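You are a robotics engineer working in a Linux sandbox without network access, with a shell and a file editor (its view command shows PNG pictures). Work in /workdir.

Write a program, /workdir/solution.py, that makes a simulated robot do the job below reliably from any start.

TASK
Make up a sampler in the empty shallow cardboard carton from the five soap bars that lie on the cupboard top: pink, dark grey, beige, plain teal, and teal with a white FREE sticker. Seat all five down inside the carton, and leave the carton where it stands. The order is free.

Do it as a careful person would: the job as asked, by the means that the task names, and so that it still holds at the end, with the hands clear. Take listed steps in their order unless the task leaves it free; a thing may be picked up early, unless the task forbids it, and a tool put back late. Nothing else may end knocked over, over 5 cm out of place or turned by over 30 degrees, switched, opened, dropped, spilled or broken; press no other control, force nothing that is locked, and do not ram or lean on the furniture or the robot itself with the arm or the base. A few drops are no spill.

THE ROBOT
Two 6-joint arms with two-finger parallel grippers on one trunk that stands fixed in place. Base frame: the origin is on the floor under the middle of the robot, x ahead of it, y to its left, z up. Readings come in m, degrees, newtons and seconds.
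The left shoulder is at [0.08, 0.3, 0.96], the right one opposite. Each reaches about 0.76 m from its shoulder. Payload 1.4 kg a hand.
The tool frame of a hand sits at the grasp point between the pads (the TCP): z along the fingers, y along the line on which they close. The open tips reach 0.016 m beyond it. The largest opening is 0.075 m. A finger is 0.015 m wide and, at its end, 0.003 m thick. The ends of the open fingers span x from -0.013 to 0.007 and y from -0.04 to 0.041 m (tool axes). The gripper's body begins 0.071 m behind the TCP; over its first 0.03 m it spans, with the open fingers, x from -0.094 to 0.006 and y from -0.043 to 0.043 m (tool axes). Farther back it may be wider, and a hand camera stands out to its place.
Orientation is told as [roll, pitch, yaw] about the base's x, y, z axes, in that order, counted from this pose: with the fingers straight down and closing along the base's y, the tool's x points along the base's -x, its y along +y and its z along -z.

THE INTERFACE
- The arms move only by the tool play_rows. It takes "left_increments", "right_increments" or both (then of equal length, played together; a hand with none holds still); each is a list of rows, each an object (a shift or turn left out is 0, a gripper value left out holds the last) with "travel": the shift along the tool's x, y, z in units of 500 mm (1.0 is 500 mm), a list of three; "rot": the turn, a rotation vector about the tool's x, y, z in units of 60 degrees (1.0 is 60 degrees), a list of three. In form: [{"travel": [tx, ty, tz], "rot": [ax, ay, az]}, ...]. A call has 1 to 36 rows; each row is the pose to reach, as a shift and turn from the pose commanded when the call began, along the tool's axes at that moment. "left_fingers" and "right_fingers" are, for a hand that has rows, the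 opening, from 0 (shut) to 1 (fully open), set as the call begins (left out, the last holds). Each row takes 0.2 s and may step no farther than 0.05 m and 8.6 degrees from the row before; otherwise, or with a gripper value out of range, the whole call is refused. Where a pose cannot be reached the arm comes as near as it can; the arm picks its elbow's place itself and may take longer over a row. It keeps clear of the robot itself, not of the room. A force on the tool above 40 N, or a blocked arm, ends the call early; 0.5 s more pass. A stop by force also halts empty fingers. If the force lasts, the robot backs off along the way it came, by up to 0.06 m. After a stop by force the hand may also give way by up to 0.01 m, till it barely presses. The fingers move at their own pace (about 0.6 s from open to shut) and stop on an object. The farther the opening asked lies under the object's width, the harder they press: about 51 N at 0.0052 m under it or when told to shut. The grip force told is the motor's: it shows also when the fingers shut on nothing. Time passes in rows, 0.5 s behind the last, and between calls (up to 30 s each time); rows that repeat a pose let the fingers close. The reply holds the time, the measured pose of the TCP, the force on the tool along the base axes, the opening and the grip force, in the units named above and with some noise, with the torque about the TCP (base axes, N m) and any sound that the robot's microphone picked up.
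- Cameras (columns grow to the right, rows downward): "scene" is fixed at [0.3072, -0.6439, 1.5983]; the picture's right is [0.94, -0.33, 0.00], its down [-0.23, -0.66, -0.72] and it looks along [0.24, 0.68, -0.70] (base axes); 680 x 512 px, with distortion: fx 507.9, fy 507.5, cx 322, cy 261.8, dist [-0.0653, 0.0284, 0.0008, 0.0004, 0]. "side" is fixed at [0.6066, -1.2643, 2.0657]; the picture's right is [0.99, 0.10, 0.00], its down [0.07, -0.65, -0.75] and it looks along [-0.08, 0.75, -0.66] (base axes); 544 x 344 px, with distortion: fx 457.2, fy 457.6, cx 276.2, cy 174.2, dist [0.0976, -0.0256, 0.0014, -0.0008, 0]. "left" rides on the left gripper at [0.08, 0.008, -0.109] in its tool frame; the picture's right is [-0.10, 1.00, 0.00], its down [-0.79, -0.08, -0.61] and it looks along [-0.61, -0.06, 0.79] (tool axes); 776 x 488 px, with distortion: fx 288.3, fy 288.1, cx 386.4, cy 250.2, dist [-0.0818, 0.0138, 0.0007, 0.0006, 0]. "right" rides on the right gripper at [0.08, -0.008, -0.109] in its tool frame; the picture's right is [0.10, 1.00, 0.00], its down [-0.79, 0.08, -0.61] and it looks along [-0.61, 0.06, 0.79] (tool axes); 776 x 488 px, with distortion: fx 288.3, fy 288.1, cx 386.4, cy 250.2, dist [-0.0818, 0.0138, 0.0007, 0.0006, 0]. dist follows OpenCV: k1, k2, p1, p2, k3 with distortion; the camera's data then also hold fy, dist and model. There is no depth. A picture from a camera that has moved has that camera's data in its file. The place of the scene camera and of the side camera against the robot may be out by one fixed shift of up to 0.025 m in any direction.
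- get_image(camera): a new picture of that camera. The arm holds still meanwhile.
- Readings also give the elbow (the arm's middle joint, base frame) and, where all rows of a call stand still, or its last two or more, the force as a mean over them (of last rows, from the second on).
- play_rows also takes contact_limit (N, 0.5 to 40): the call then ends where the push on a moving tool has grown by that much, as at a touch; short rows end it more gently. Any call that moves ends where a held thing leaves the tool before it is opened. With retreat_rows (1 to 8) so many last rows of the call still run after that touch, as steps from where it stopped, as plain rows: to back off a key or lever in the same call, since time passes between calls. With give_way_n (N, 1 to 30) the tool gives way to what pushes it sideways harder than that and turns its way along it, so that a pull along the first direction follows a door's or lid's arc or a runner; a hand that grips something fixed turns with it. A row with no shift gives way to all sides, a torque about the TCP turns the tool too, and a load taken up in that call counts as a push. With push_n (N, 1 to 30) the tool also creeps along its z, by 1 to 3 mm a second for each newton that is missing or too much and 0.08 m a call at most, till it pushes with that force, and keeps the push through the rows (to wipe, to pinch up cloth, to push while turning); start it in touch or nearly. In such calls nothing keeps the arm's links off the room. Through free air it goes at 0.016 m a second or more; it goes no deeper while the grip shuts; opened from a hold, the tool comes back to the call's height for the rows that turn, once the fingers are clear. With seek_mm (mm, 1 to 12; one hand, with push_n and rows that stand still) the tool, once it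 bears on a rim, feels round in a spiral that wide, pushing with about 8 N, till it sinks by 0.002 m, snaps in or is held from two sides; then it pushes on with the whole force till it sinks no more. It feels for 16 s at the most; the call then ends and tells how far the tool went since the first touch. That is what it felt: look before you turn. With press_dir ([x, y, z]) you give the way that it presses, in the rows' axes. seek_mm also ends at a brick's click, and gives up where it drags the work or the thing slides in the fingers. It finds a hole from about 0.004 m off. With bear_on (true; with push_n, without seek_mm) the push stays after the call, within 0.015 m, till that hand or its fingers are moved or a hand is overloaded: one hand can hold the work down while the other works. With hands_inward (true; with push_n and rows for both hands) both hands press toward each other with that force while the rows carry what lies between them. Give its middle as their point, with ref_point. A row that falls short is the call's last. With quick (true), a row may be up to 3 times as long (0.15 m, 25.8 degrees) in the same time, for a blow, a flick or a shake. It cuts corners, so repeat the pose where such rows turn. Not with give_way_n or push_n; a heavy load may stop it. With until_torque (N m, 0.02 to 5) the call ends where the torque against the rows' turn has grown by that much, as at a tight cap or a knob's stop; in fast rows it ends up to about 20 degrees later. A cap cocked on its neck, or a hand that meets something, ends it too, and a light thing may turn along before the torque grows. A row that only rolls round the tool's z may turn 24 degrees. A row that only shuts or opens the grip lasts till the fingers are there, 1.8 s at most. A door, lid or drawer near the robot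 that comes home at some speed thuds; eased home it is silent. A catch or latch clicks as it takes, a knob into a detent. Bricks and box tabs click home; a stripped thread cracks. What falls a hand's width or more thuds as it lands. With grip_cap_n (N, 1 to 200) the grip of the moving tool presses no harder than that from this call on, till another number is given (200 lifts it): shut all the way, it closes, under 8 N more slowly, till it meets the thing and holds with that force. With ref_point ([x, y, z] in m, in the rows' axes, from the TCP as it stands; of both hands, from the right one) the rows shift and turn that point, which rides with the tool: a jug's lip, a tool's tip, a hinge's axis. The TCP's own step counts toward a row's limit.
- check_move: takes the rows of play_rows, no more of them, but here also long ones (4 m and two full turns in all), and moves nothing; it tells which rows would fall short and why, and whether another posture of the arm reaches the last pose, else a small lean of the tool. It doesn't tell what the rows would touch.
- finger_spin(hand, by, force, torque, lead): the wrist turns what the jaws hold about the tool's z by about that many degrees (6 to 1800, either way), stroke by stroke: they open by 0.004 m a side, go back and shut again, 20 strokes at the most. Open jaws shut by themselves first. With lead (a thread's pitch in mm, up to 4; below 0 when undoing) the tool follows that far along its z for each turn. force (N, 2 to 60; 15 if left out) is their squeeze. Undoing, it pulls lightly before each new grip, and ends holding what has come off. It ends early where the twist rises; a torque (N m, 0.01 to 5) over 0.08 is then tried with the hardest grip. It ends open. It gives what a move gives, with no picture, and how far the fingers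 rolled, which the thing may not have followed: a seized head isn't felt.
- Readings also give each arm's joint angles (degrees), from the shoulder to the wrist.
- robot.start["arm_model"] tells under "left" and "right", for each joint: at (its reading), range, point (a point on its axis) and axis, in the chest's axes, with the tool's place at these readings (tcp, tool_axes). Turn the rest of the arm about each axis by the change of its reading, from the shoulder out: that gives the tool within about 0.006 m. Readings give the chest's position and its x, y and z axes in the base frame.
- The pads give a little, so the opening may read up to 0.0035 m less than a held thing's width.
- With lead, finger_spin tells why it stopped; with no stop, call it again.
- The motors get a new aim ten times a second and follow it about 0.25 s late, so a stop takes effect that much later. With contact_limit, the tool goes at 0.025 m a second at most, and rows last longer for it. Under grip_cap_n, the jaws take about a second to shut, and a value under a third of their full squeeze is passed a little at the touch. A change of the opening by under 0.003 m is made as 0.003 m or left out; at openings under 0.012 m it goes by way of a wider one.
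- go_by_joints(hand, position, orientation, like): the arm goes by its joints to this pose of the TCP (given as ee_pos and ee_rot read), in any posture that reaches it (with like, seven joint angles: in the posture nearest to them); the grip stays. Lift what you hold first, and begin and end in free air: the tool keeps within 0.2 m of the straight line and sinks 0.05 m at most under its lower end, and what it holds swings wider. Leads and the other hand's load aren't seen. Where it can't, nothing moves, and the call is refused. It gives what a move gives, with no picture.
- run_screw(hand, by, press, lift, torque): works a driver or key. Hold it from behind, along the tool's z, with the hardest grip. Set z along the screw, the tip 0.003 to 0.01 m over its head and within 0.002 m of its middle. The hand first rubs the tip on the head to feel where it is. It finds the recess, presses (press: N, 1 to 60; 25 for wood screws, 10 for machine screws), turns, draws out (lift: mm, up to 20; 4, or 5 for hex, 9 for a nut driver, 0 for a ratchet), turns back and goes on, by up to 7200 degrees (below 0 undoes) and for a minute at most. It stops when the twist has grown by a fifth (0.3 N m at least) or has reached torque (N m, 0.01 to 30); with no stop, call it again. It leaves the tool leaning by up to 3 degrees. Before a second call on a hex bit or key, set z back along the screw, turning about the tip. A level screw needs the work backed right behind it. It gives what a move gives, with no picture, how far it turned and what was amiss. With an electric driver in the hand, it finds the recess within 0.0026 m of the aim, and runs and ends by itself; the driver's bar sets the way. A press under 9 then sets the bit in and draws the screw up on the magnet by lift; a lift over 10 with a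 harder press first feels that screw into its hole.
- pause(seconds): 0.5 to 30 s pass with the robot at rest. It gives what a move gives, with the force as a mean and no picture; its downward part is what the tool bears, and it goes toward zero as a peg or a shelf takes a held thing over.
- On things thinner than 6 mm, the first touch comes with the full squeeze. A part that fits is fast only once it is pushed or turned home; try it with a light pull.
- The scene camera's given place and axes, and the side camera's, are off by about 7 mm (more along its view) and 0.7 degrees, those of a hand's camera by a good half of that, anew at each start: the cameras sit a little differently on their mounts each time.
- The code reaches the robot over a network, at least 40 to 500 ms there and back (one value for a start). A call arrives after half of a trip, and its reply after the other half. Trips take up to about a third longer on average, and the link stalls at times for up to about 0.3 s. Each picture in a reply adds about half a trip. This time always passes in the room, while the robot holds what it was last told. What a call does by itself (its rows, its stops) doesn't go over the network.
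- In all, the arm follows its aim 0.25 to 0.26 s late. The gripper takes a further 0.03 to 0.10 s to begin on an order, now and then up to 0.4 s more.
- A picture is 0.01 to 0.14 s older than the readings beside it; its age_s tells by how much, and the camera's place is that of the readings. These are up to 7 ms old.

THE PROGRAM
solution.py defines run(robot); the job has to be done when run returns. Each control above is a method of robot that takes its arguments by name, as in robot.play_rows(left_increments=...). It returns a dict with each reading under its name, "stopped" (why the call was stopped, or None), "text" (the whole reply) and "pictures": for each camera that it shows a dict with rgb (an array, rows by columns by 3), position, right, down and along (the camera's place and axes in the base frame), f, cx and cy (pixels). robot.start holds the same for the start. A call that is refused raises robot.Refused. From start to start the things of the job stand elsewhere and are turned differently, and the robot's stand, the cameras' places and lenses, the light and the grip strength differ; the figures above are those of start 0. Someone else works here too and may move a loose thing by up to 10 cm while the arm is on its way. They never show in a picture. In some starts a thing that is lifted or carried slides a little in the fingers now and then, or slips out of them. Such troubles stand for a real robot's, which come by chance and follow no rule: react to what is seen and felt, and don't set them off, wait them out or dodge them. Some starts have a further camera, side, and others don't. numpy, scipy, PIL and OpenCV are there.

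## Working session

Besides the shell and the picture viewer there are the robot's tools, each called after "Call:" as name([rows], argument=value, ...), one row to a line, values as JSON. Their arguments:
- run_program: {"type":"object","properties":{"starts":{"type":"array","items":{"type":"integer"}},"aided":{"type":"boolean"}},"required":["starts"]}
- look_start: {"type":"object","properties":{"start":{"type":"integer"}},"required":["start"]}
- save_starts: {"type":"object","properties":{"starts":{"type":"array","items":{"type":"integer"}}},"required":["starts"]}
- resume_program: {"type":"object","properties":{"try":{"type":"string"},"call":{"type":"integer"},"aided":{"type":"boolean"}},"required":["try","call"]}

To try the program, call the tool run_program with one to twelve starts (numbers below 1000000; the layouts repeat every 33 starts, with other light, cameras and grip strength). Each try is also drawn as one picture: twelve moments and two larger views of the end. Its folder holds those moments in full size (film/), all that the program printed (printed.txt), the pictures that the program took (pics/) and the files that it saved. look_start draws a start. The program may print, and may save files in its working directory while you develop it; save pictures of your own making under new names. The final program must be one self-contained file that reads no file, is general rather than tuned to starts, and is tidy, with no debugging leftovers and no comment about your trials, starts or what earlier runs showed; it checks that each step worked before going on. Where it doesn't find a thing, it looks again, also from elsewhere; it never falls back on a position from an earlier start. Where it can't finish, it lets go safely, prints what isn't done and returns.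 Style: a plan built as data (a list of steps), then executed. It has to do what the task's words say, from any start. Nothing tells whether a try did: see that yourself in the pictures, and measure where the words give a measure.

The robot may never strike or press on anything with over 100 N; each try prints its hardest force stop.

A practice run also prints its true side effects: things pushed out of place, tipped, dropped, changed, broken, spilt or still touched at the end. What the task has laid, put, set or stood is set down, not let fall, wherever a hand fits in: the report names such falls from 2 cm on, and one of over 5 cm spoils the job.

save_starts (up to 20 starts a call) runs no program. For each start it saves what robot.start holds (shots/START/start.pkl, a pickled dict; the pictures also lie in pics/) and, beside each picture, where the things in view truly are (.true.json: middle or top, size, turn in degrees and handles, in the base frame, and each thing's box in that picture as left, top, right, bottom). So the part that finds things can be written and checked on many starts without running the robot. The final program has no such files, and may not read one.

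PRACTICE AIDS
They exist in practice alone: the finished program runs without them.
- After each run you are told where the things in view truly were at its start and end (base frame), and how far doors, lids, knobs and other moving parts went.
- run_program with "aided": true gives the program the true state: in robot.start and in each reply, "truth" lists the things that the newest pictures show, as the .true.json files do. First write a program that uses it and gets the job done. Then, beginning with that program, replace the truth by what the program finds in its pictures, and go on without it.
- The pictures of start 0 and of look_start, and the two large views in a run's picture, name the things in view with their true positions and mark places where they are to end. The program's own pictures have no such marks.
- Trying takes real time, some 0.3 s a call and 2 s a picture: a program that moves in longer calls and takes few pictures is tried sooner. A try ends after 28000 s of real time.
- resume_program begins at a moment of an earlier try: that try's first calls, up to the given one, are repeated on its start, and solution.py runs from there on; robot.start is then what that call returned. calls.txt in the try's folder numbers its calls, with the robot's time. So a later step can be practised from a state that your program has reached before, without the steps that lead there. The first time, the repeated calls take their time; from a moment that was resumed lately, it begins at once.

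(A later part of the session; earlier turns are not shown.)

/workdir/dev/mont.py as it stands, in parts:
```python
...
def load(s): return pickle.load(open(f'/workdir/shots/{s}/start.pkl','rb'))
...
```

View /workdir/view/m0.png

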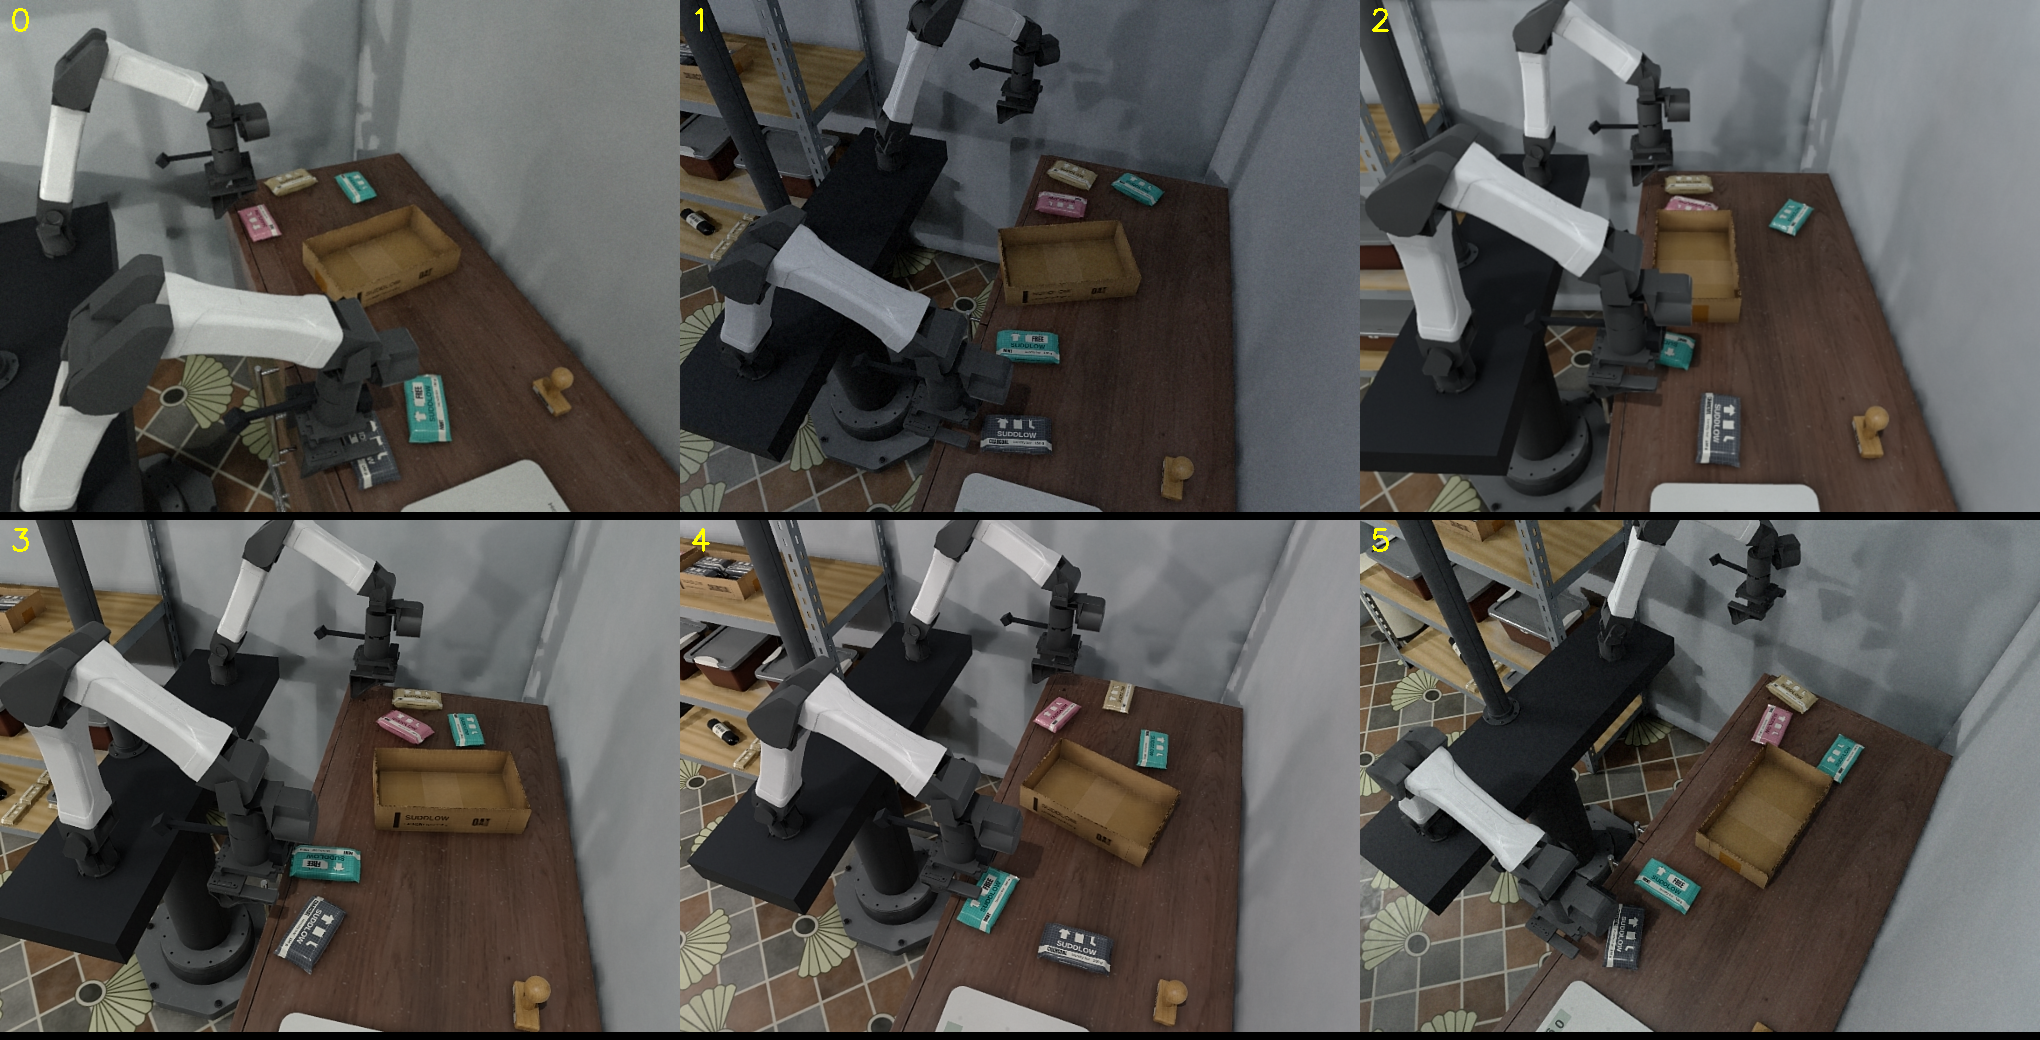

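View /workdir/view/m1.png

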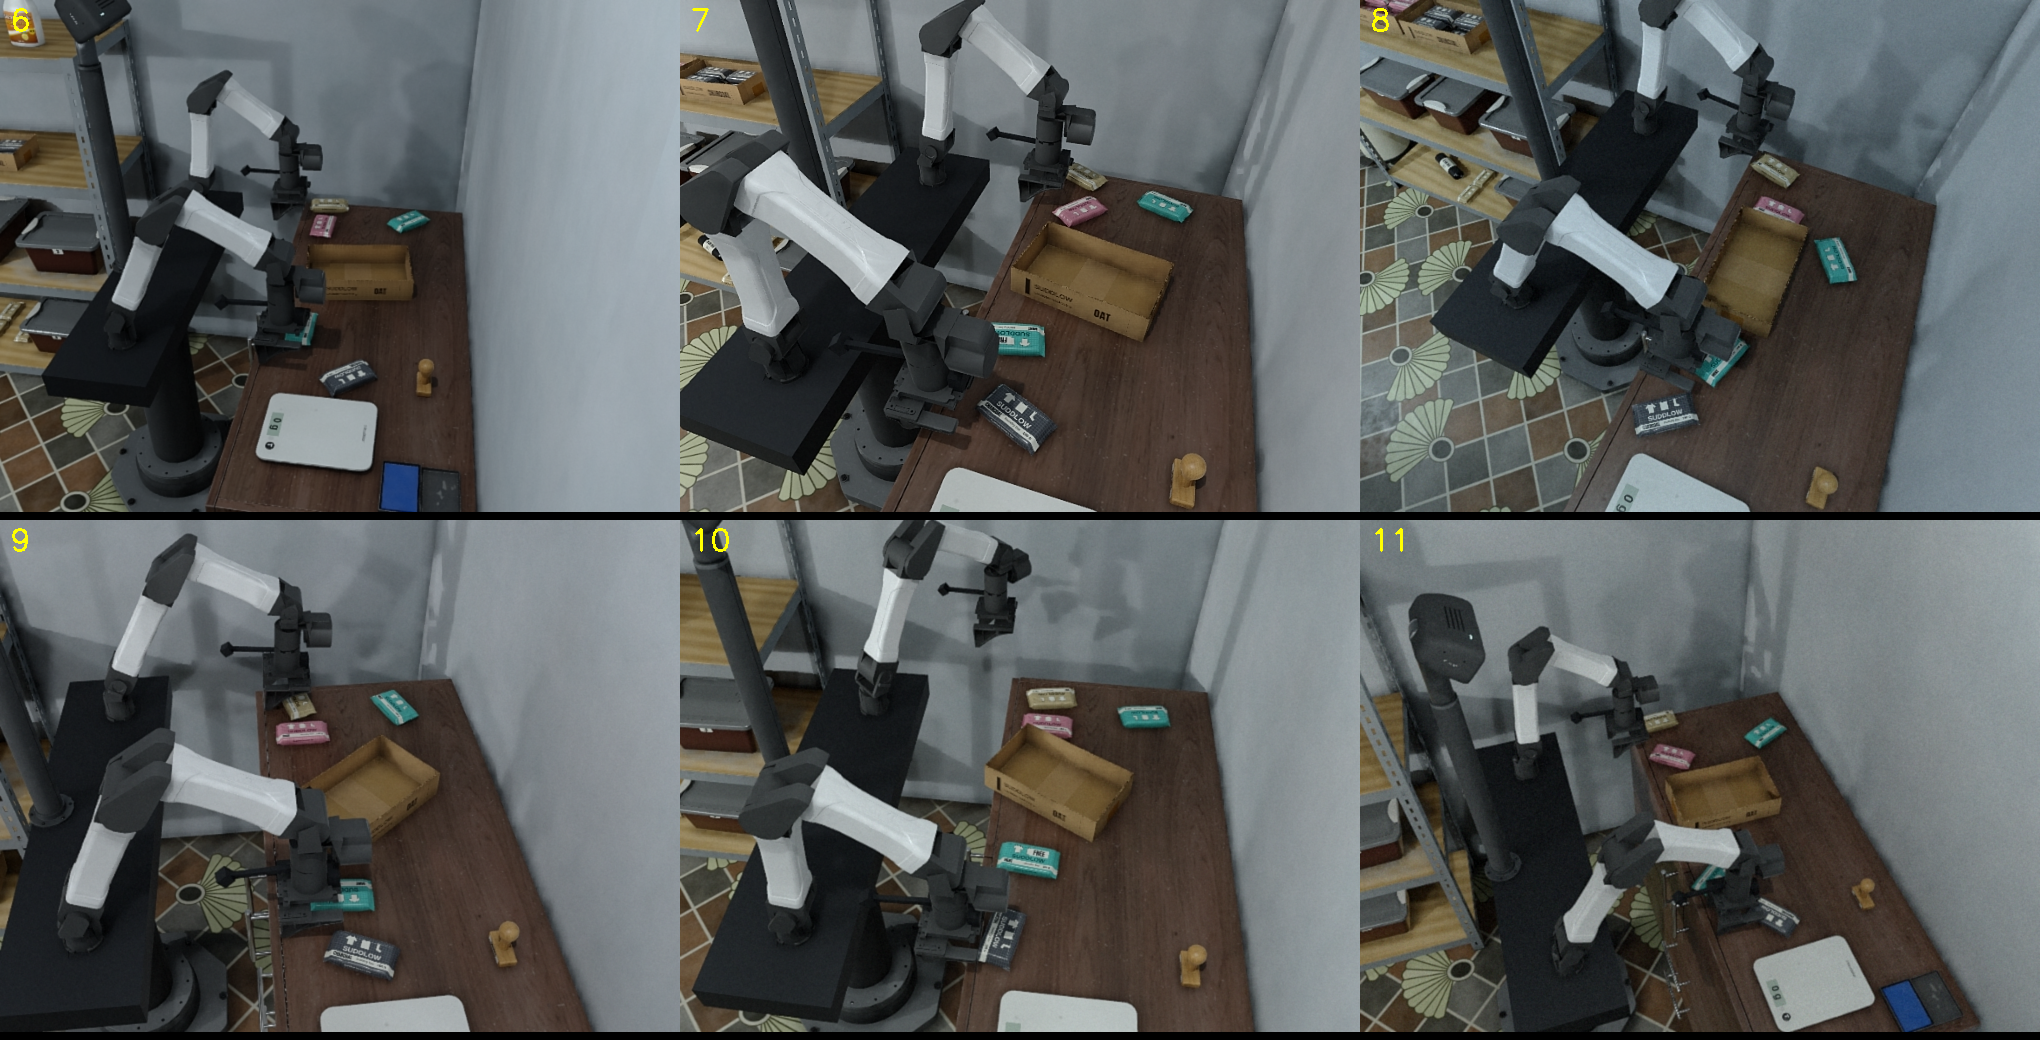

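View /workdir/view/m2.png

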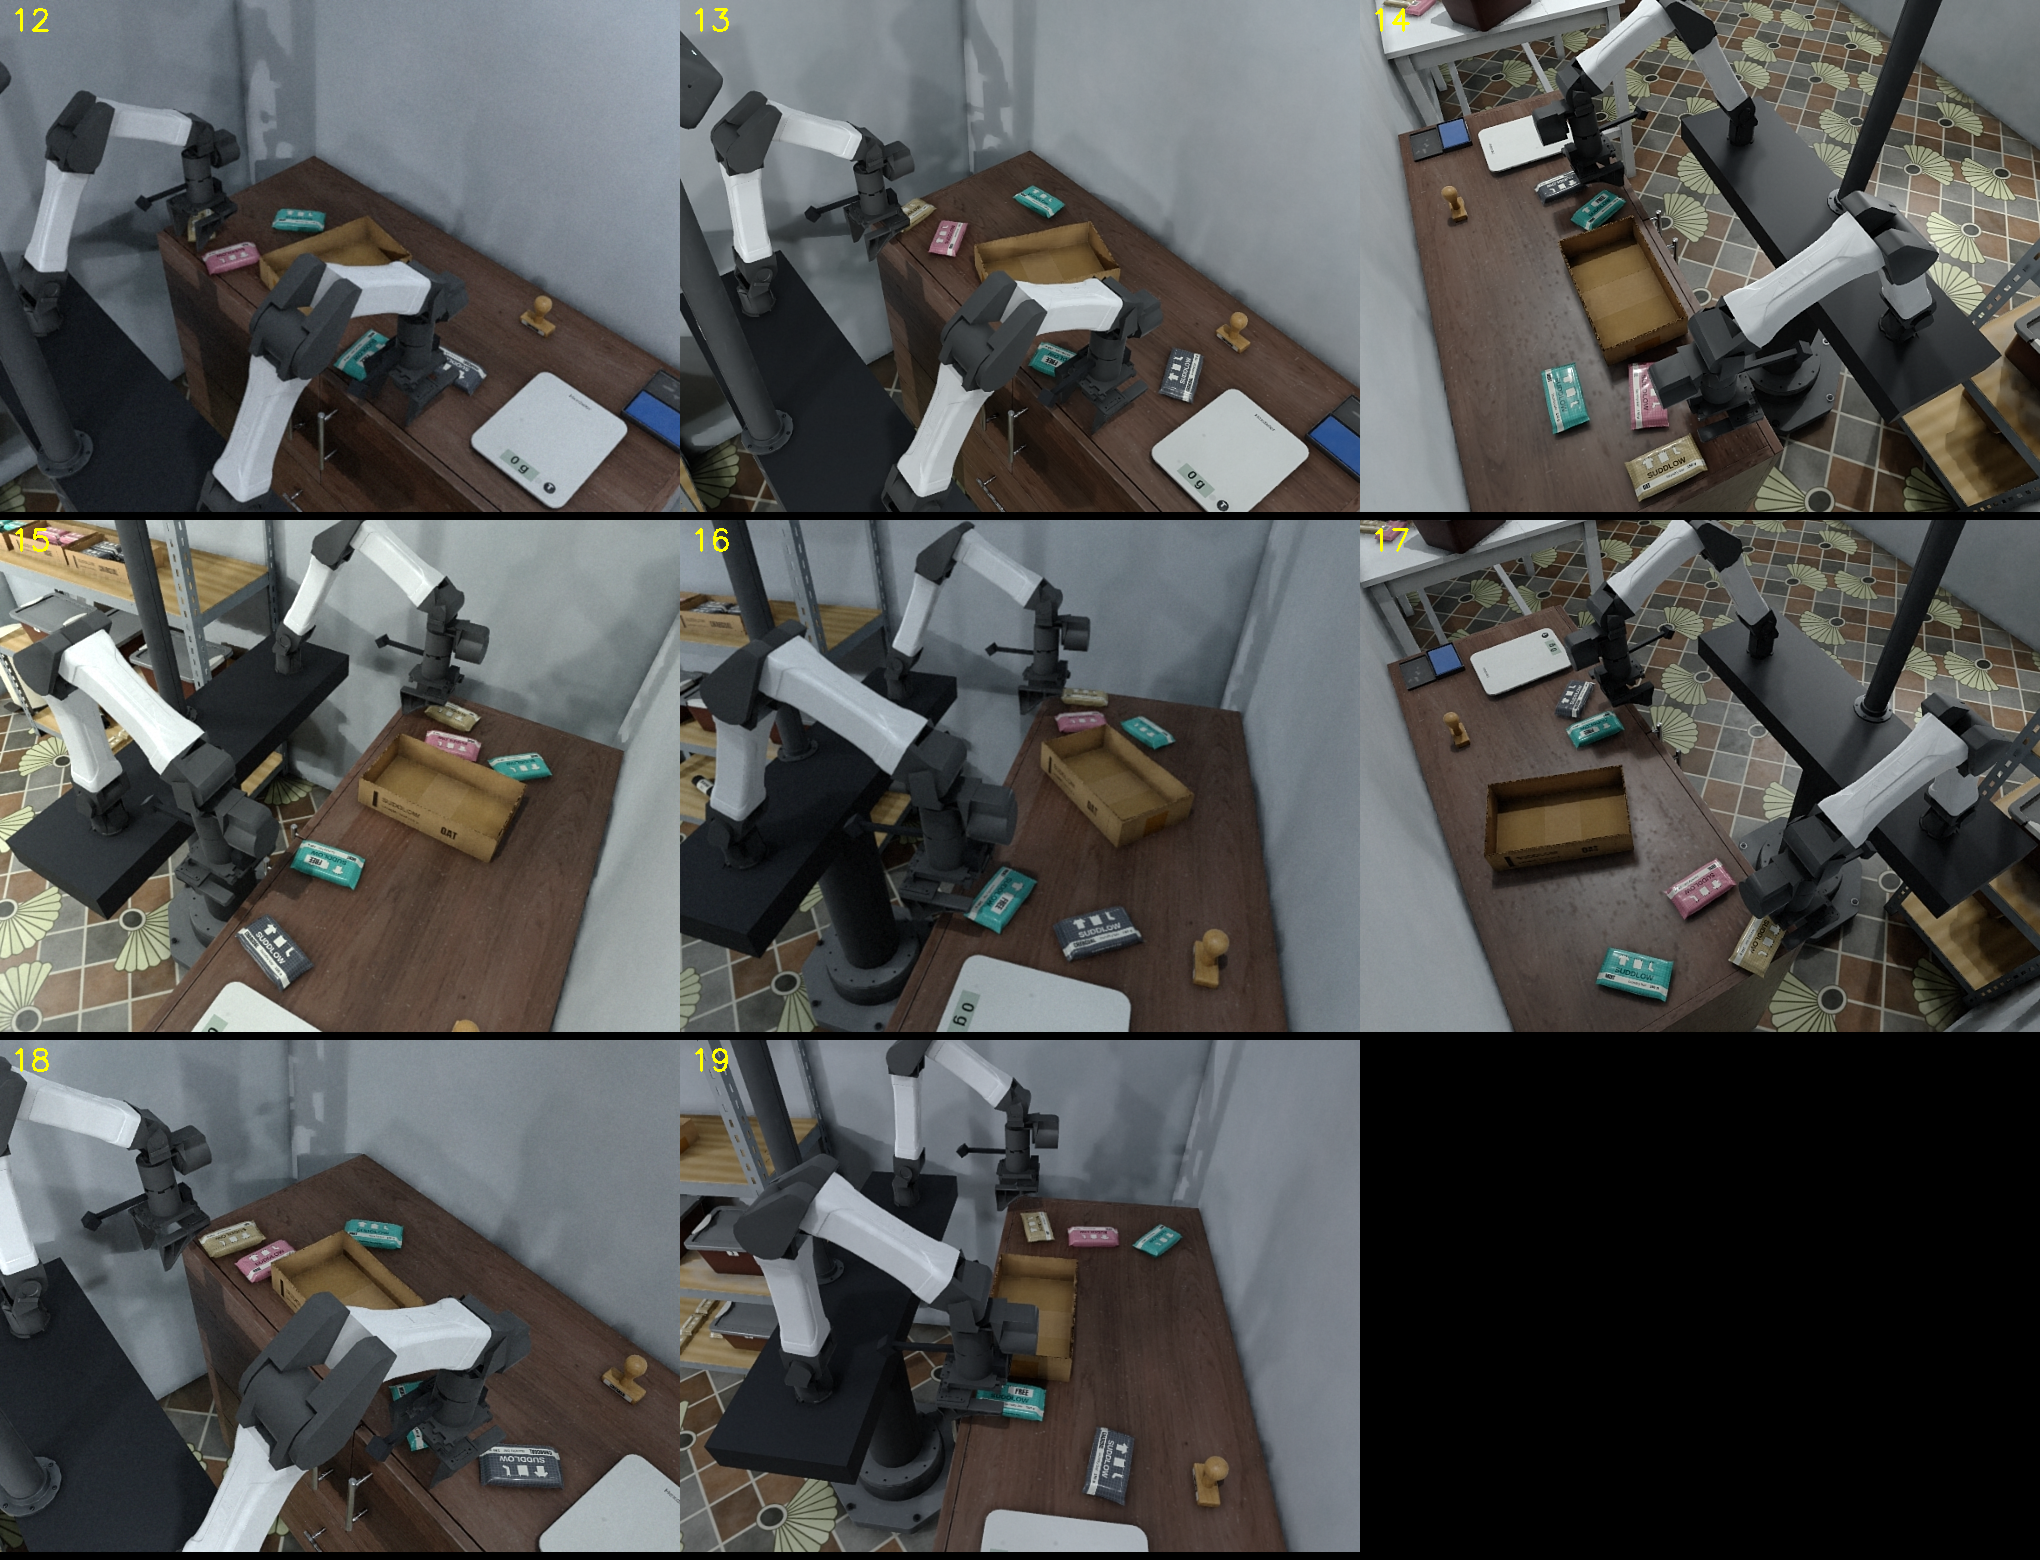

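```bash
cd /workdir; cat > dev/truth.py <<'E'
import json,glob,pickle,sys
def truth(s):
    out={}
    for f in glob.glob(f'/workdir/shots/{s}/pics/*.true.json'):
        for t in json.load(open(f))['things']:
            out[(t['name'],tuple(t['centre']))]=t
    return list(out.values())
if __name__=='__main__':
  for s in map(int,sys.argv[1:]):
    d=pickle.load(open(f'/workdir/shots/{s}/start.pkl','rb'))
    print('==',s,list(d['pictures']),d['left_ee_pos'],d['right_ee_pos'],d['chest position'],d['pictures']['scene']['position'])
    for t in sorted(truth(s),key=lambda t:t['name']):
        if 'size' in t: print('  ',t['name'],t['centre'],t['size'],t['yaw'],t['foot_top_z'])
        elif 'left cup' in t['name']: print('  door',t['centre'],t['pivot'])
E
python3 dev/truth.py $(seq 0 19)
```

```text
== 0 ['scene', 'right', 'left', 'side'] [0.3967, 0.3026, 0.8845] [0.3973, -0.3002, 0.8827] [0.0001, 0.0002, 0.96] [ 0.3072 -0.6439  1.5983]
   kitchen scale [0.6, -0.51, 0.869] [0.17, 0.22, 0.018] -90.0 [0.86, 0.878]
  door [0.431, 0.124, 0.67] [0.422, 0.398, 0.67]
   rubber stamp [0.802, -0.35, 0.899] [0.062, 0.032, 0.078] -90.0 [0.86, 0.938]
   soap bar [0.476, 0.223, 0.87] [0.115, 0.061, 0.021] 94.0 [0.86, 0.881]
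   soap bar [0.494, -0.327, 0.87] [0.115, 0.061, 0.021] -94.0 [0.86, 0.881]
   soap bar [0.586, 0.347, 0.87] [0.115, 0.061, 0.021] 12.0 [0.86, 0.881]
   soap bar [0.726, 0.278, 0.87] [0.115, 0.061, 0.021] -88.0 [0.86, 0.881]
   soap carton [0.67, 0.019, 0.891] [0.262, 0.158, 0.062] 8.0 [0.86, 0.922]
   stickered soap bar [0.606, -0.298, 0.87] [0.115, 0.061, 0.021] 69.0 [0.86, 0.881]
== 1 ['scene', 'right', 'left', 'side'] [0.2866, 0.5787, 0.8905] [0.3969, -0.3028, 0.8844] [0.0001, 0.0, 0.96] [ 0.6028 -0.6018  1.6874]
   kitchen scale [0.6, -0.46, 0.869] [0.17, 0.22, 0.018] -90.0 [0.86, 0.878]
   rubber stamp [0.802, -0.3, 0.899] [0.062, 0.032, 0.078] -90.0 [0.86, 0.938]
   soap bar [0.512, 0.26, 0.87] [0.115, 0.061, 0.021] -177.0 [0.86, 0.881]
   soap bar [0.549, -0.297, 0.87] [0.115, 0.061, 0.021] 13.0 [0.86, 0.881]
   soap bar [0.518, 0.374, 0.87] [0.115, 0.061, 0.021] -15.0 [0.86, 0.881]
   soap bar [0.681, 0.368, 0.87] [0.115, 0.061, 0.021] -26.0 [0.86, 0.881]
   soap carton [0.556, 0.073, 0.891] [0.262, 0.158, 0.062] 22.0 [0.86, 0.922]
   stickered soap bar [0.527, -0.132, 0.87] [0.115, 0.061, 0.021] 12.0 [0.86, 0.881]
== 2 ['scene', 'right', 'left', 'side'] [0.3059, 0.2983, 0.8845] [0.3062, -0.301, 0.8842] [-0.0001, -0.0001, 0.9602] [ 0.423  -0.7705  1.5442]
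   kitchen scale [0.5, -0.56, 0.869] [0.17, 0.22, 0.018] -90.0 [0.86, 0.878]
  door [0.331, 0.074, 0.67] [0.322, 0.348, 0.67]
   rubber stamp [0.702, -0.4, 0.899] [0.062, 0.032, 0.078] -90.0 [0.86, 0.938]
   soap bar [0.443, 0.165, 0.87] [0.115, 0.061, 0.021] 160.0 [0.86, 0.881]
   soap bar [0.485, -0.386, 0.87] [0.115, 0.061, 0.021] -95.0 [0.86, 0.881]
   soap bar [0.438, 0.267, 0.87] [0.115, 0.061, 0.021] 3.0 [0.86, 0.881]
   soap bar [0.672, 0.14, 0.87] [0.115, 0.061, 0.021] 59.0 [0.86, 0.881]
   soap carton [0.45, -0.04, 0.891] [0.262, 0.158, 0.062] -90.0 [0.86, 0.922]
   stickered soap bar [0.389, -0.237, 0.87] [0.115, 0.061, 0.021] 166.0 [0.86, 0.881]
== 3 ['scene', 'right', 'left', 'side'] [0.3975, 0.3031, 0.8846] [0.3059, -0.3009, 0.8844] [-0.0, -0.0, 0.96] [ 0.5481 -0.7224  1.5537]
   kitchen scale [0.55, -0.56, 0.869] [0.17, 0.22, 0.018] -90.0 [0.86, 0.878]
  door [0.381, 0.074, 0.67] [0.372, 0.348, 0.67]
   soap bar [0.529, 0.178, 0.87] [0.115, 0.061, 0.021] -31.0 [0.86, 0.881]
   soap bar [0.447, -0.351, 0.87] [0.115, 0.061, 0.021] -107.0 [0.86, 0.881]
   soap bar [0.545, 0.29, 0.87] [0.115, 0.061, 0.021] 5.0 [0.86, 0.881]
   soap bar [0.66, 0.196, 0.87] [0.115, 0.061, 0.021] -78.0 [0.86, 0.881]
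   soap carton [0.623, -0.024, 0.891] [0.262, 0.158, 0.062] 10.0 [0.86, 0.922]
   stickered soap bar [0.439, -0.224, 0.87] [0.115, 0.061, 0.021] -173.0 [0.86, 0.881]
== 4 ['scene', 'right', 'left', 'side'] [0.3975, 0.3031, 0.8858] [0.3976, -0.301, 0.8848] [0.0, 0.0, 0.96] [ 0.6329 -0.6692  1.642 ]
   kitchen scale [0.6, -0.56, 0.869] [0.17, 0.22, 0.018] -90.0 [0.86, 0.878]
  door [0.431, 0.074, 0.67] [0.422, 0.348, 0.67]
   rubber stamp [0.802, -0.4, 0.899] [0.062, 0.032, 0.078] -90.0 [0.86, 0.938]
   soap bar [0.482, 0.171, 0.87] [0.115, 0.061, 0.021] 71.0 [0.86, 0.881]
   soap bar [0.653, -0.36, 0.87] [0.115, 0.061, 0.021] 3.0 [0.86, 0.881]
   soap bar [0.608, 0.279, 0.87] [0.115, 0.061, 0.021] 90.0 [0.86, 0.881]
   soap bar [0.71, 0.127, 0.87] [0.115, 0.061, 0.021] -86.0 [0.86, 0.881]
   soap carton [0.624, -0.063, 0.891] [0.262, 0.158, 0.062] 165.0 [0.86, 0.922]
   stickered soap bar [0.49, -0.322, 0.87] [0.115, 0.061, 0.021] 82.0 [0.86, 0.881]
== 5 ['scene', 'right', 'left', 'side'] [0.2819, 0.5749, 0.8931] [0.3963, -0.3027, 0.8843] [-0.0, -0.0001, 0.96] [ 0.7448 -0.4275  1.7989]
   kitchen scale [0.6, -0.46, 0.869] [0.17, 0.22, 0.018] -90.0 [0.86, 0.878]
   rubber stamp [0.802, -0.3, 0.899] [0.062, 0.032, 0.078] -90.0 [0.86, 0.938]
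   soap bar [0.522, 0.295, 0.87] [0.115, 0.061, 0.021] -82.0 [0.86, 0.881]
   soap bar [0.518, -0.272, 0.87] [0.115, 0.061, 0.021] -63.0 [0.86, 0.881]
   soap bar [0.515, 0.411, 0.87] [0.115, 0.061, 0.021] -14.0 [0.86, 0.881]
   soap bar [0.688, 0.297, 0.87] [0.115, 0.061, 0.021] 87.0 [0.86, 0.881]
   soap carton [0.615, 0.079, 0.891] [0.262, 0.158, 0.062] -93.0 [0.86, 0.922]
   stickered soap bar [0.53, -0.15, 0.87] [0.115, 0.061, 0.021] 0.0 [0.86, 0.881]
== 6 ['scene', 'right', 'left', 'side'] [0.3048, 0.3003, 0.8853] [0.3975, -0.2976, 0.8854] [0.0001, -0.0001, 0.96] [ 0.6956 -1.3942  1.9138]
   kitchen scale [0.55, -0.51, 0.869] [0.17, 0.22, 0.018] -90.0 [0.86, 0.878]
  door [0.381, 0.124, 0.67] [0.372, 0.398, 0.67]
   rubber stamp [0.752, -0.35, 0.899] [0.062, 0.032, 0.078] -90.0 [0.86, 0.938]
   soap bar [0.45, 0.247, 0.87] [0.115, 0.061, 0.021] 88.0 [0.86, 0.881]
   soap bar [0.591, -0.351, 0.87] [0.115, 0.061, 0.021] -144.0 [0.86, 0.881]
   soap bar [0.451, 0.367, 0.87] [0.115, 0.061, 0.021] 6.0 [0.86, 0.881]
   soap bar [0.692, 0.307, 0.87] [0.115, 0.061, 0.021] 44.0 [0.86, 0.881]
   soap carton [0.575, 0.009, 0.891] [0.262, 0.158, 0.062] 7.0 [0.86, 0.922]
   stickered soap bar [0.463, -0.206, 0.87] [0.115, 0.061, 0.021] 89.0 [0.86, 0.881]
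== 7 ['scene', 'right', 'left', 'side'] [0.3063, 0.2994, 0.8848] [0.3029, -0.3023, 0.8845] [-0.0001, -0.0002, 0.9599] [ 0.5628 -0.6405  1.5488]
   kitchen scale [0.5, -0.46, 0.869] [0.17, 0.22, 0.018] -90.0 [0.86, 0.878]
  door [0.331, 0.174, 0.67] [0.322, 0.448, 0.67]
   rubber stamp [0.702, -0.3, 0.899] [0.062, 0.032, 0.078] -90.0 [0.86, 0.938]
   soap bar [0.441, 0.267, 0.87] [0.115, 0.061, 0.021] -129.0 [0.86, 0.881]
   soap bar [0.453, -0.273, 0.87] [0.115, 0.061, 0.021] -23.0 [0.86, 0.881]
   soap bar [0.419, 0.411, 0.87] [0.115, 0.061, 0.021] -30.0 [0.86, 0.881]
   soap bar [0.623, 0.347, 0.87] [0.115, 0.061, 0.021] 159.0 [0.86, 0.881]
   soap carton [0.507, 0.04, 0.891] [0.262, 0.158, 0.062] 169.0 [0.86, 0.922]
   stickered soap bar [0.403, -0.134, 0.87] [0.115, 0.061, 0.021] -165.0 [0.86, 0.881]
== 8 ['scene', 'right', 'left', 'side'] [0.3072, 0.3027, 0.8857] [0.3978, -0.3006, 0.885] [0.0, 0.0002, 0.96] [ 0.5903 -0.5903  1.7364]
   kitchen scale [0.55, -0.56, 0.869] [0.17, 0.22, 0.018] -90.0 [0.86, 0.878]
  door [0.381, 0.074, 0.67] [0.372, 0.348, 0.67]
   rubber stamp [0.752, -0.4, 0.899] [0.062, 0.032, 0.078] -90.0 [0.86, 0.938]
   soap bar [0.497, 0.145, 0.87] [0.115, 0.061, 0.021] -5.0 [0.86, 0.881]
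   soap bar [0.459, -0.397, 0.87] [0.115, 0.061, 0.021] 38.0 [0.86, 0.881]
   soap bar [0.446, 0.28, 0.87] [0.115, 0.061, 0.021] -19.0 [0.86, 0.881]
   soap bar [0.657, 0.07, 0.87] [0.115, 0.061, 0.021] 124.0 [0.86, 0.881]
   soap carton [0.5, -0.04, 0.891] [0.262, 0.158, 0.062] -90.0 [0.86, 0.922]
   stickered soap bar [0.508, -0.25, 0.87] [0.115, 0.061, 0.021] 72.0 [0.86, 0.881]
== 9 ['scene', 'right', 'left', 'side'] [0.3992, 0.2978, 0.8868] [0.3978, -0.3011, 0.8853] [-0.0, -0.0, 0.9602] [ 0.3795 -0.9488  1.863 ]
   kitchen scale [0.55, -0.56, 0.869] [0.17, 0.22, 0.018] -90.0 [0.86, 0.878]
  door [0.381, 0.074, 0.67] [0.372, 0.348, 0.67]
   rubber stamp [0.752, -0.4, 0.899] [0.062, 0.032, 0.078] -90.0 [0.86, 0.938]
   soap bar [0.47, 0.17, 0.87] [0.115, 0.061, 0.021] 0.0 [0.86, 0.881]
   soap bar [0.52, -0.386, 0.87] [0.115, 0.061, 0.021] -24.0 [0.86, 0.881]
   soap bar [0.466, 0.281, 0.87] [0.115, 0.061, 0.021] -76.0 [0.86, 0.881]
   soap bar [0.689, 0.24, 0.87] [0.115, 0.061, 0.021] -67.0 [0.86, 0.881]
   soap carton [0.573, -0.05, 0.891] [0.262, 0.158, 0.062] 38.0 [0.86, 0.922]
   stickered soap bar [0.499, -0.267, 0.87] [0.115, 0.061, 0.021] 176.0 [0.86, 0.881]
== 10 ['scene', 'right', 'left', 'side'] [0.2742, 0.5806, 0.8879] [0.3057, -0.2993, 0.8844] [-0.0001, -0.0, 0.96] [ 0.4903 -0.851   1.9274]
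   kitchen scale [0.55, -0.46, 0.869] [0.17, 0.22, 0.018] -90.0 [0.86, 0.878]
   rubber stamp [0.752, -0.3, 0.899] [0.062, 0.032, 0.078] -90.0 [0.86, 0.938]
   soap bar [0.47, 0.27, 0.87] [0.115, 0.061, 0.021] 0.0 [0.86, 0.881]
   soap bar [0.428, -0.273, 0.87] [0.115, 0.061, 0.021] -101.0 [0.86, 0.881]
   soap bar [0.474, 0.366, 0.87] [0.115, 0.061, 0.021] -170.0 [0.86, 0.881]
   soap bar [0.692, 0.328, 0.87] [0.115, 0.061, 0.021] -171.0 [0.86, 0.881]
   soap carton [0.504, 0.089, 0.891] [0.262, 0.158, 0.062] 151.0 [0.86, 0.922]
   stickered soap bar [0.46, -0.106, 0.87] [0.115, 0.061, 0.021] -6.0 [0.86, 0.881]
== 11 ['scene', 'right', 'left', 'side'] [0.3063, 0.3021, 0.8855] [0.3983, -0.3026, 0.8848] [0.0002, 0.0002, 0.96] [ 0.0912 -1.0311  2.2416]
   kitchen scale [0.55, -0.51, 0.869] [0.17, 0.22, 0.018] -90.0 [0.86, 0.878]
  door [0.381, 0.124, 0.67] [0.372, 0.398, 0.67]
   rubber stamp [0.752, -0.35, 0.899] [0.062, 0.032, 0.078] -90.0 [0.86, 0.938]
   soap bar [0.457, 0.222, 0.87] [0.115, 0.061, 0.021] -37.0 [0.86, 0.881]
   soap bar [0.53, -0.332, 0.87] [0.115, 0.061, 0.021] 130.0 [0.86, 0.881]
   soap bar [0.454, 0.37, 0.87] [0.115, 0.061, 0.021] -177.0 [0.86, 0.881]
   soap bar [0.74, 0.231, 0.87] [0.115, 0.061, 0.021] 25.0 [0.86, 0.881]
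   soap carton [0.536, 0.031, 0.891] [0.262, 0.158, 0.062] 179.0 [0.86, 0.922]
   stickered soap bar [0.441, -0.192, 0.87] [0.115, 0.061, 0.021] -144.0 [0.86, 0.881]
== 12 ['scene', 'right', 'left', 'side'] [0.3996, 0.3026, 0.8869] [0.3976, -0.3001, 0.8854] [0.0001, -0.0, 0.96] [-0.1436 -0.7361  1.7986]
   kitchen scale [0.55, -0.51, 0.869] [0.17, 0.22, 0.018] -90.0 [0.86, 0.878]
  door [0.381, 0.124, 0.67] [0.372, 0.398, 0.67]
   rubber stamp [0.752, -0.35, 0.899] [0.062, 0.032, 0.078] -90.0 [0.86, 0.938]
   soap bar [0.439, 0.201, 0.87] [0.115, 0.061, 0.021] 162.0 [0.86, 0.881]
   soap bar [0.546, -0.308, 0.87] [0.115, 0.061, 0.021] 100.0 [0.86, 0.881]
   soap bar [0.456, 0.338, 0.87] [0.115, 0.061, 0.021] 56.0 [0.86, 0.881]
   soap bar [0.63, 0.202, 0.87] [0.115, 0.061, 0.021] -50.0 [0.86, 0.881]
   soap carton [0.564, 0.012, 0.891] [0.262, 0.158, 0.062] 169.0 [0.86, 0.922]
   stickered soap bar [0.457, -0.184, 0.87] [0.115, 0.061, 0.021] -172.0 [0.86, 0.881]
== 13 ['scene', 'right', 'left', 'side'] [0.3066, 0.3023, 0.8855] [0.3981, -0.3033, 0.8849] [0.0001, -0.0002, 0.9601] [-0.0964 -0.7599  1.8655]
   kitchen scale [0.55, -0.51, 0.869] [0.17, 0.22, 0.018] -90.0 [0.86, 0.878]
  door [0.381, 0.124, 0.67] [0.372, 0.398, 0.67]
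   rubber stamp [0.752, -0.35, 0.899] [0.062, 0.032, 0.078] -90.0 [0.86, 0.938]
   soap bar [0.479, 0.225, 0.87] [0.115, 0.061, 0.021] 41.0 [0.86, 0.881]
   soap bar [0.612, -0.348, 0.87] [0.115, 0.061, 0.021] 30.0 [0.86, 0.881]
   soap bar [0.451, 0.346, 0.87] [0.115, 0.061, 0.021] 15.0 [0.86, 0.881]
   soap bar [0.724, 0.204, 0.87] [0.115, 0.061, 0.021] -81.0 [0.86, 0.881]
   soap carton [0.577, 0.005, 0.891] [0.262, 0.158, 0.062] -20.0 [0.86, 0.922]
   stickered soap bar [0.451, -0.2, 0.87] [0.115, 0.061, 0.021] 115.0 [0.86, 0.881]
== 14 ['scene', 'right', 'left', 'side'] [0.3991, 0.3004, 0.8848] [0.3989, -0.2975, 0.885] [0.0001, 0.0002, 0.96] [0.6223 0.5382 1.6963]
   kitchen scale [0.55, -0.51, 0.869] [0.17, 0.22, 0.018] -90.0 [0.86, 0.878]
  door [0.381, 0.124, 0.67] [0.372, 0.398, 0.67]
   rubber stamp [0.752, -0.35, 0.899] [0.062, 0.032, 0.078] -90.0 [0.86, 0.938]
   soap bar [0.536, 0.222, 0.87] [0.115, 0.061, 0.021] 71.0 [0.86, 0.881]
   soap bar [0.521, -0.318, 0.87] [0.115, 0.061, 0.021] 4.0 [0.86, 0.881]
   soap bar [0.557, 0.343, 0.87] [0.115, 0.061, 0.021] 179.0 [0.86, 0.881]
   soap bar [0.665, 0.165, 0.87] [0.115, 0.061, 0.021] 84.0 [0.86, 0.881]
   soap carton [0.5, 0.01, 0.891] [0.262, 0.158, 0.062] -90.0 [0.86, 0.922]
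   stickered soap bar [0.468, -0.211, 0.87] [0.115, 0.061, 0.021] -154.0 [0.86, 0.881]
== 15 ['scene', 'right', 'left', 'side'] [0.3967, 0.2988, 0.8845] [0.3057, -0.3002, 0.8844] [0.0001, -0.0, 0.96] [ 0.7159 -0.6469  1.5987]
   kitchen scale [0.55, -0.51, 0.869] [0.17, 0.22, 0.018] -90.0 [0.86, 0.878]
  door [0.381, 0.124, 0.67] [0.372, 0.398, 0.67]
   rubber stamp [0.752, -0.35, 0.899] [0.062, 0.032, 0.078] -90.0 [0.86, 0.938]
   soap bar [0.527, 0.211, 0.87] [0.115, 0.061, 0.021] -170.0 [0.86, 0.881]
   soap bar [0.464, -0.358, 0.87] [0.115, 0.061, 0.021] -19.0 [0.86, 0.881]
   soap bar [0.49, 0.311, 0.87] [0.115, 0.061, 0.021] 173.0 [0.86, 0.881]
   soap bar [0.671, 0.22, 0.87] [0.115, 0.061, 0.021] -139.0 [0.86, 0.881]
   soap carton [0.563, 0.051, 0.891] [0.262, 0.158, 0.062] -3.0 [0.86, 0.922]
   stickered soap bar [0.455, -0.181, 0.87] [0.115, 0.061, 0.021] -171.0 [0.86, 0.881]
== 16 ['scene', 'right', 'left', 'side'] [0.3967, 0.3003, 0.8848] [0.3967, -0.3018, 0.8842] [-0.0001, -0.0001, 0.96] [ 0.6473 -0.7268  1.4917]
   kitchen scale [0.6, -0.46, 0.869] [0.17, 0.22, 0.018] -90.0 [0.86, 0.878]
  door [0.431, 0.174, 0.67] [0.422, 0.448, 0.67]
   rubber stamp [0.802, -0.3, 0.899] [0.062, 0.032, 0.078] -90.0 [0.86, 0.938]
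   soap bar [0.535, 0.272, 0.87] [0.115, 0.061, 0.021] -156.0 [0.86, 0.881]
   soap bar [0.654, -0.289, 0.87] [0.115, 0.061, 0.021] 32.0 [0.86, 0.881]
   soap bar [0.523, 0.391, 0.87] [0.115, 0.061, 0.021] 5.0 [0.86, 0.881]
   soap bar [0.685, 0.27, 0.87] [0.115, 0.061, 0.021] 137.0 [0.86, 0.881]
   soap carton [0.629, 0.046, 0.891] [0.262, 0.158, 0.062] -47.0 [0.86, 0.922]
   stickered soap bar [0.505, -0.267, 0.87] [0.115, 0.061, 0.021] -105.0 [0.86, 0.881]
== 17 ['scene', 'right', 'left', 'side'] [0.3971, 0.3012, 0.8862] [0.3984, -0.3, 0.8846] [-0.0, 0.0, 0.96] [0.7343 0.4974 1.7344]
   kitchen scale [0.6, -0.56, 0.869] [0.17, 0.22, 0.018] -90.0 [0.86, 0.878]
  door [0.431, 0.074, 0.67] [0.422, 0.348, 0.67]
   rubber stamp [0.802, -0.4, 0.899] [0.062, 0.032, 0.078] -90.0 [0.86, 0.938]
   soap bar [0.529, 0.18, 0.87] [0.115, 0.061, 0.021] 4.0 [0.86, 0.881]
   soap bar [0.534, -0.373, 0.87] [0.115, 0.061, 0.021] -133.0 [0.86, 0.881]
   soap bar [0.491, 0.311, 0.87] [0.115, 0.061, 0.021] 29.0 [0.86, 0.881]
   soap bar [0.698, 0.254, 0.87] [0.115, 0.061, 0.021] 136.0 [0.86, 0.881]
   soap carton [0.69, -0.073, 0.891] [0.262, 0.158, 0.062] -20.0 [0.86, 0.922]
   stickered soap bar [0.534, -0.261, 0.87] [0.115, 0.061, 0.021] -2.0 [0.86, 0.881]
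== 18 ['scene', 'right', 'left', 'side'] [0.3057, 0.3, 0.8864] [0.3989, -0.3006, 0.8857] [-0.0001, -0.0001, 0.9602] [ 0.0519 -0.5472  1.6501]
   kitchen scale [0.55, -0.56, 0.869] [0.17, 0.22, 0.018] -90.0 [0.86, 0.878]
  door [0.381, 0.074, 0.67] [0.372, 0.348, 0.67]
   rubber stamp [0.752, -0.4, 0.899] [0.062, 0.032, 0.078] -90.0 [0.86, 0.938]
   soap bar [0.47, 0.17, 0.87] [0.115, 0.061, 0.021] 0.0 [0.86, 0.881]
   soap bar [0.516, -0.392, 0.87] [0.115, 0.061, 0.021] 140.0 [0.86, 0.881]
   soap bar [0.447, 0.263, 0.87] [0.115, 0.061, 0.021] 171.0 [0.86, 0.881]
   soap bar [0.673, 0.111, 0.87] [0.115, 0.061, 0.021] -48.0 [0.86, 0.881]
   soap carton [0.514, -0.018, 0.891] [0.262, 0.158, 0.062] -93.0 [0.86, 0.922]
   stickered soap bar [0.463, -0.242, 0.87] [0.115, 0.061, 0.021] -115.0 [0.86, 0.881]
== 19 ['scene', 'right', 'left', 'side'] [0.3053, 0.3, 0.8838] [0.3052, -0.3002, 0.8842] [0.0, 0.0001, 0.96] [ 0.4655 -0.7575  1.5782]
   kitchen scale [0.5, -0.56, 0.869] [0.17, 0.22, 0.018] -90.0 [0.86, 0.878]
  door [0.331, 0.074, 0.67] [0.322, 0.348, 0.67]
   rubber stamp [0.702, -0.4, 0.899] [0.062, 0.032, 0.078] -90.0 [0.86, 0.938]
   soap bar [0.535, 0.181, 0.87] [0.115, 0.061, 0.021] -174.0 [0.86, 0.881]
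   soap bar [0.562, -0.381, 0.87] [0.115, 0.061, 0.021] -100.0 [0.86, 0.881]
   soap bar [0.404, 0.203, 0.87] [0.115, 0.061, 0.021] 104.0 [0.86, 0.881]
   soap bar [0.683, 0.185, 0.87] [0.115, 0.061, 0.021] -129.0 [0.86, 0.881]
   soap carton [0.418, -0.098, 0.891] [0.262, 0.158, 0.062] -91.0 [0.86, 0.922]
   stickered soap bar [0.399, -0.286, 0.87] [0.115, 0.061, 0.021] -4.0 [0.86, 0.881]
```

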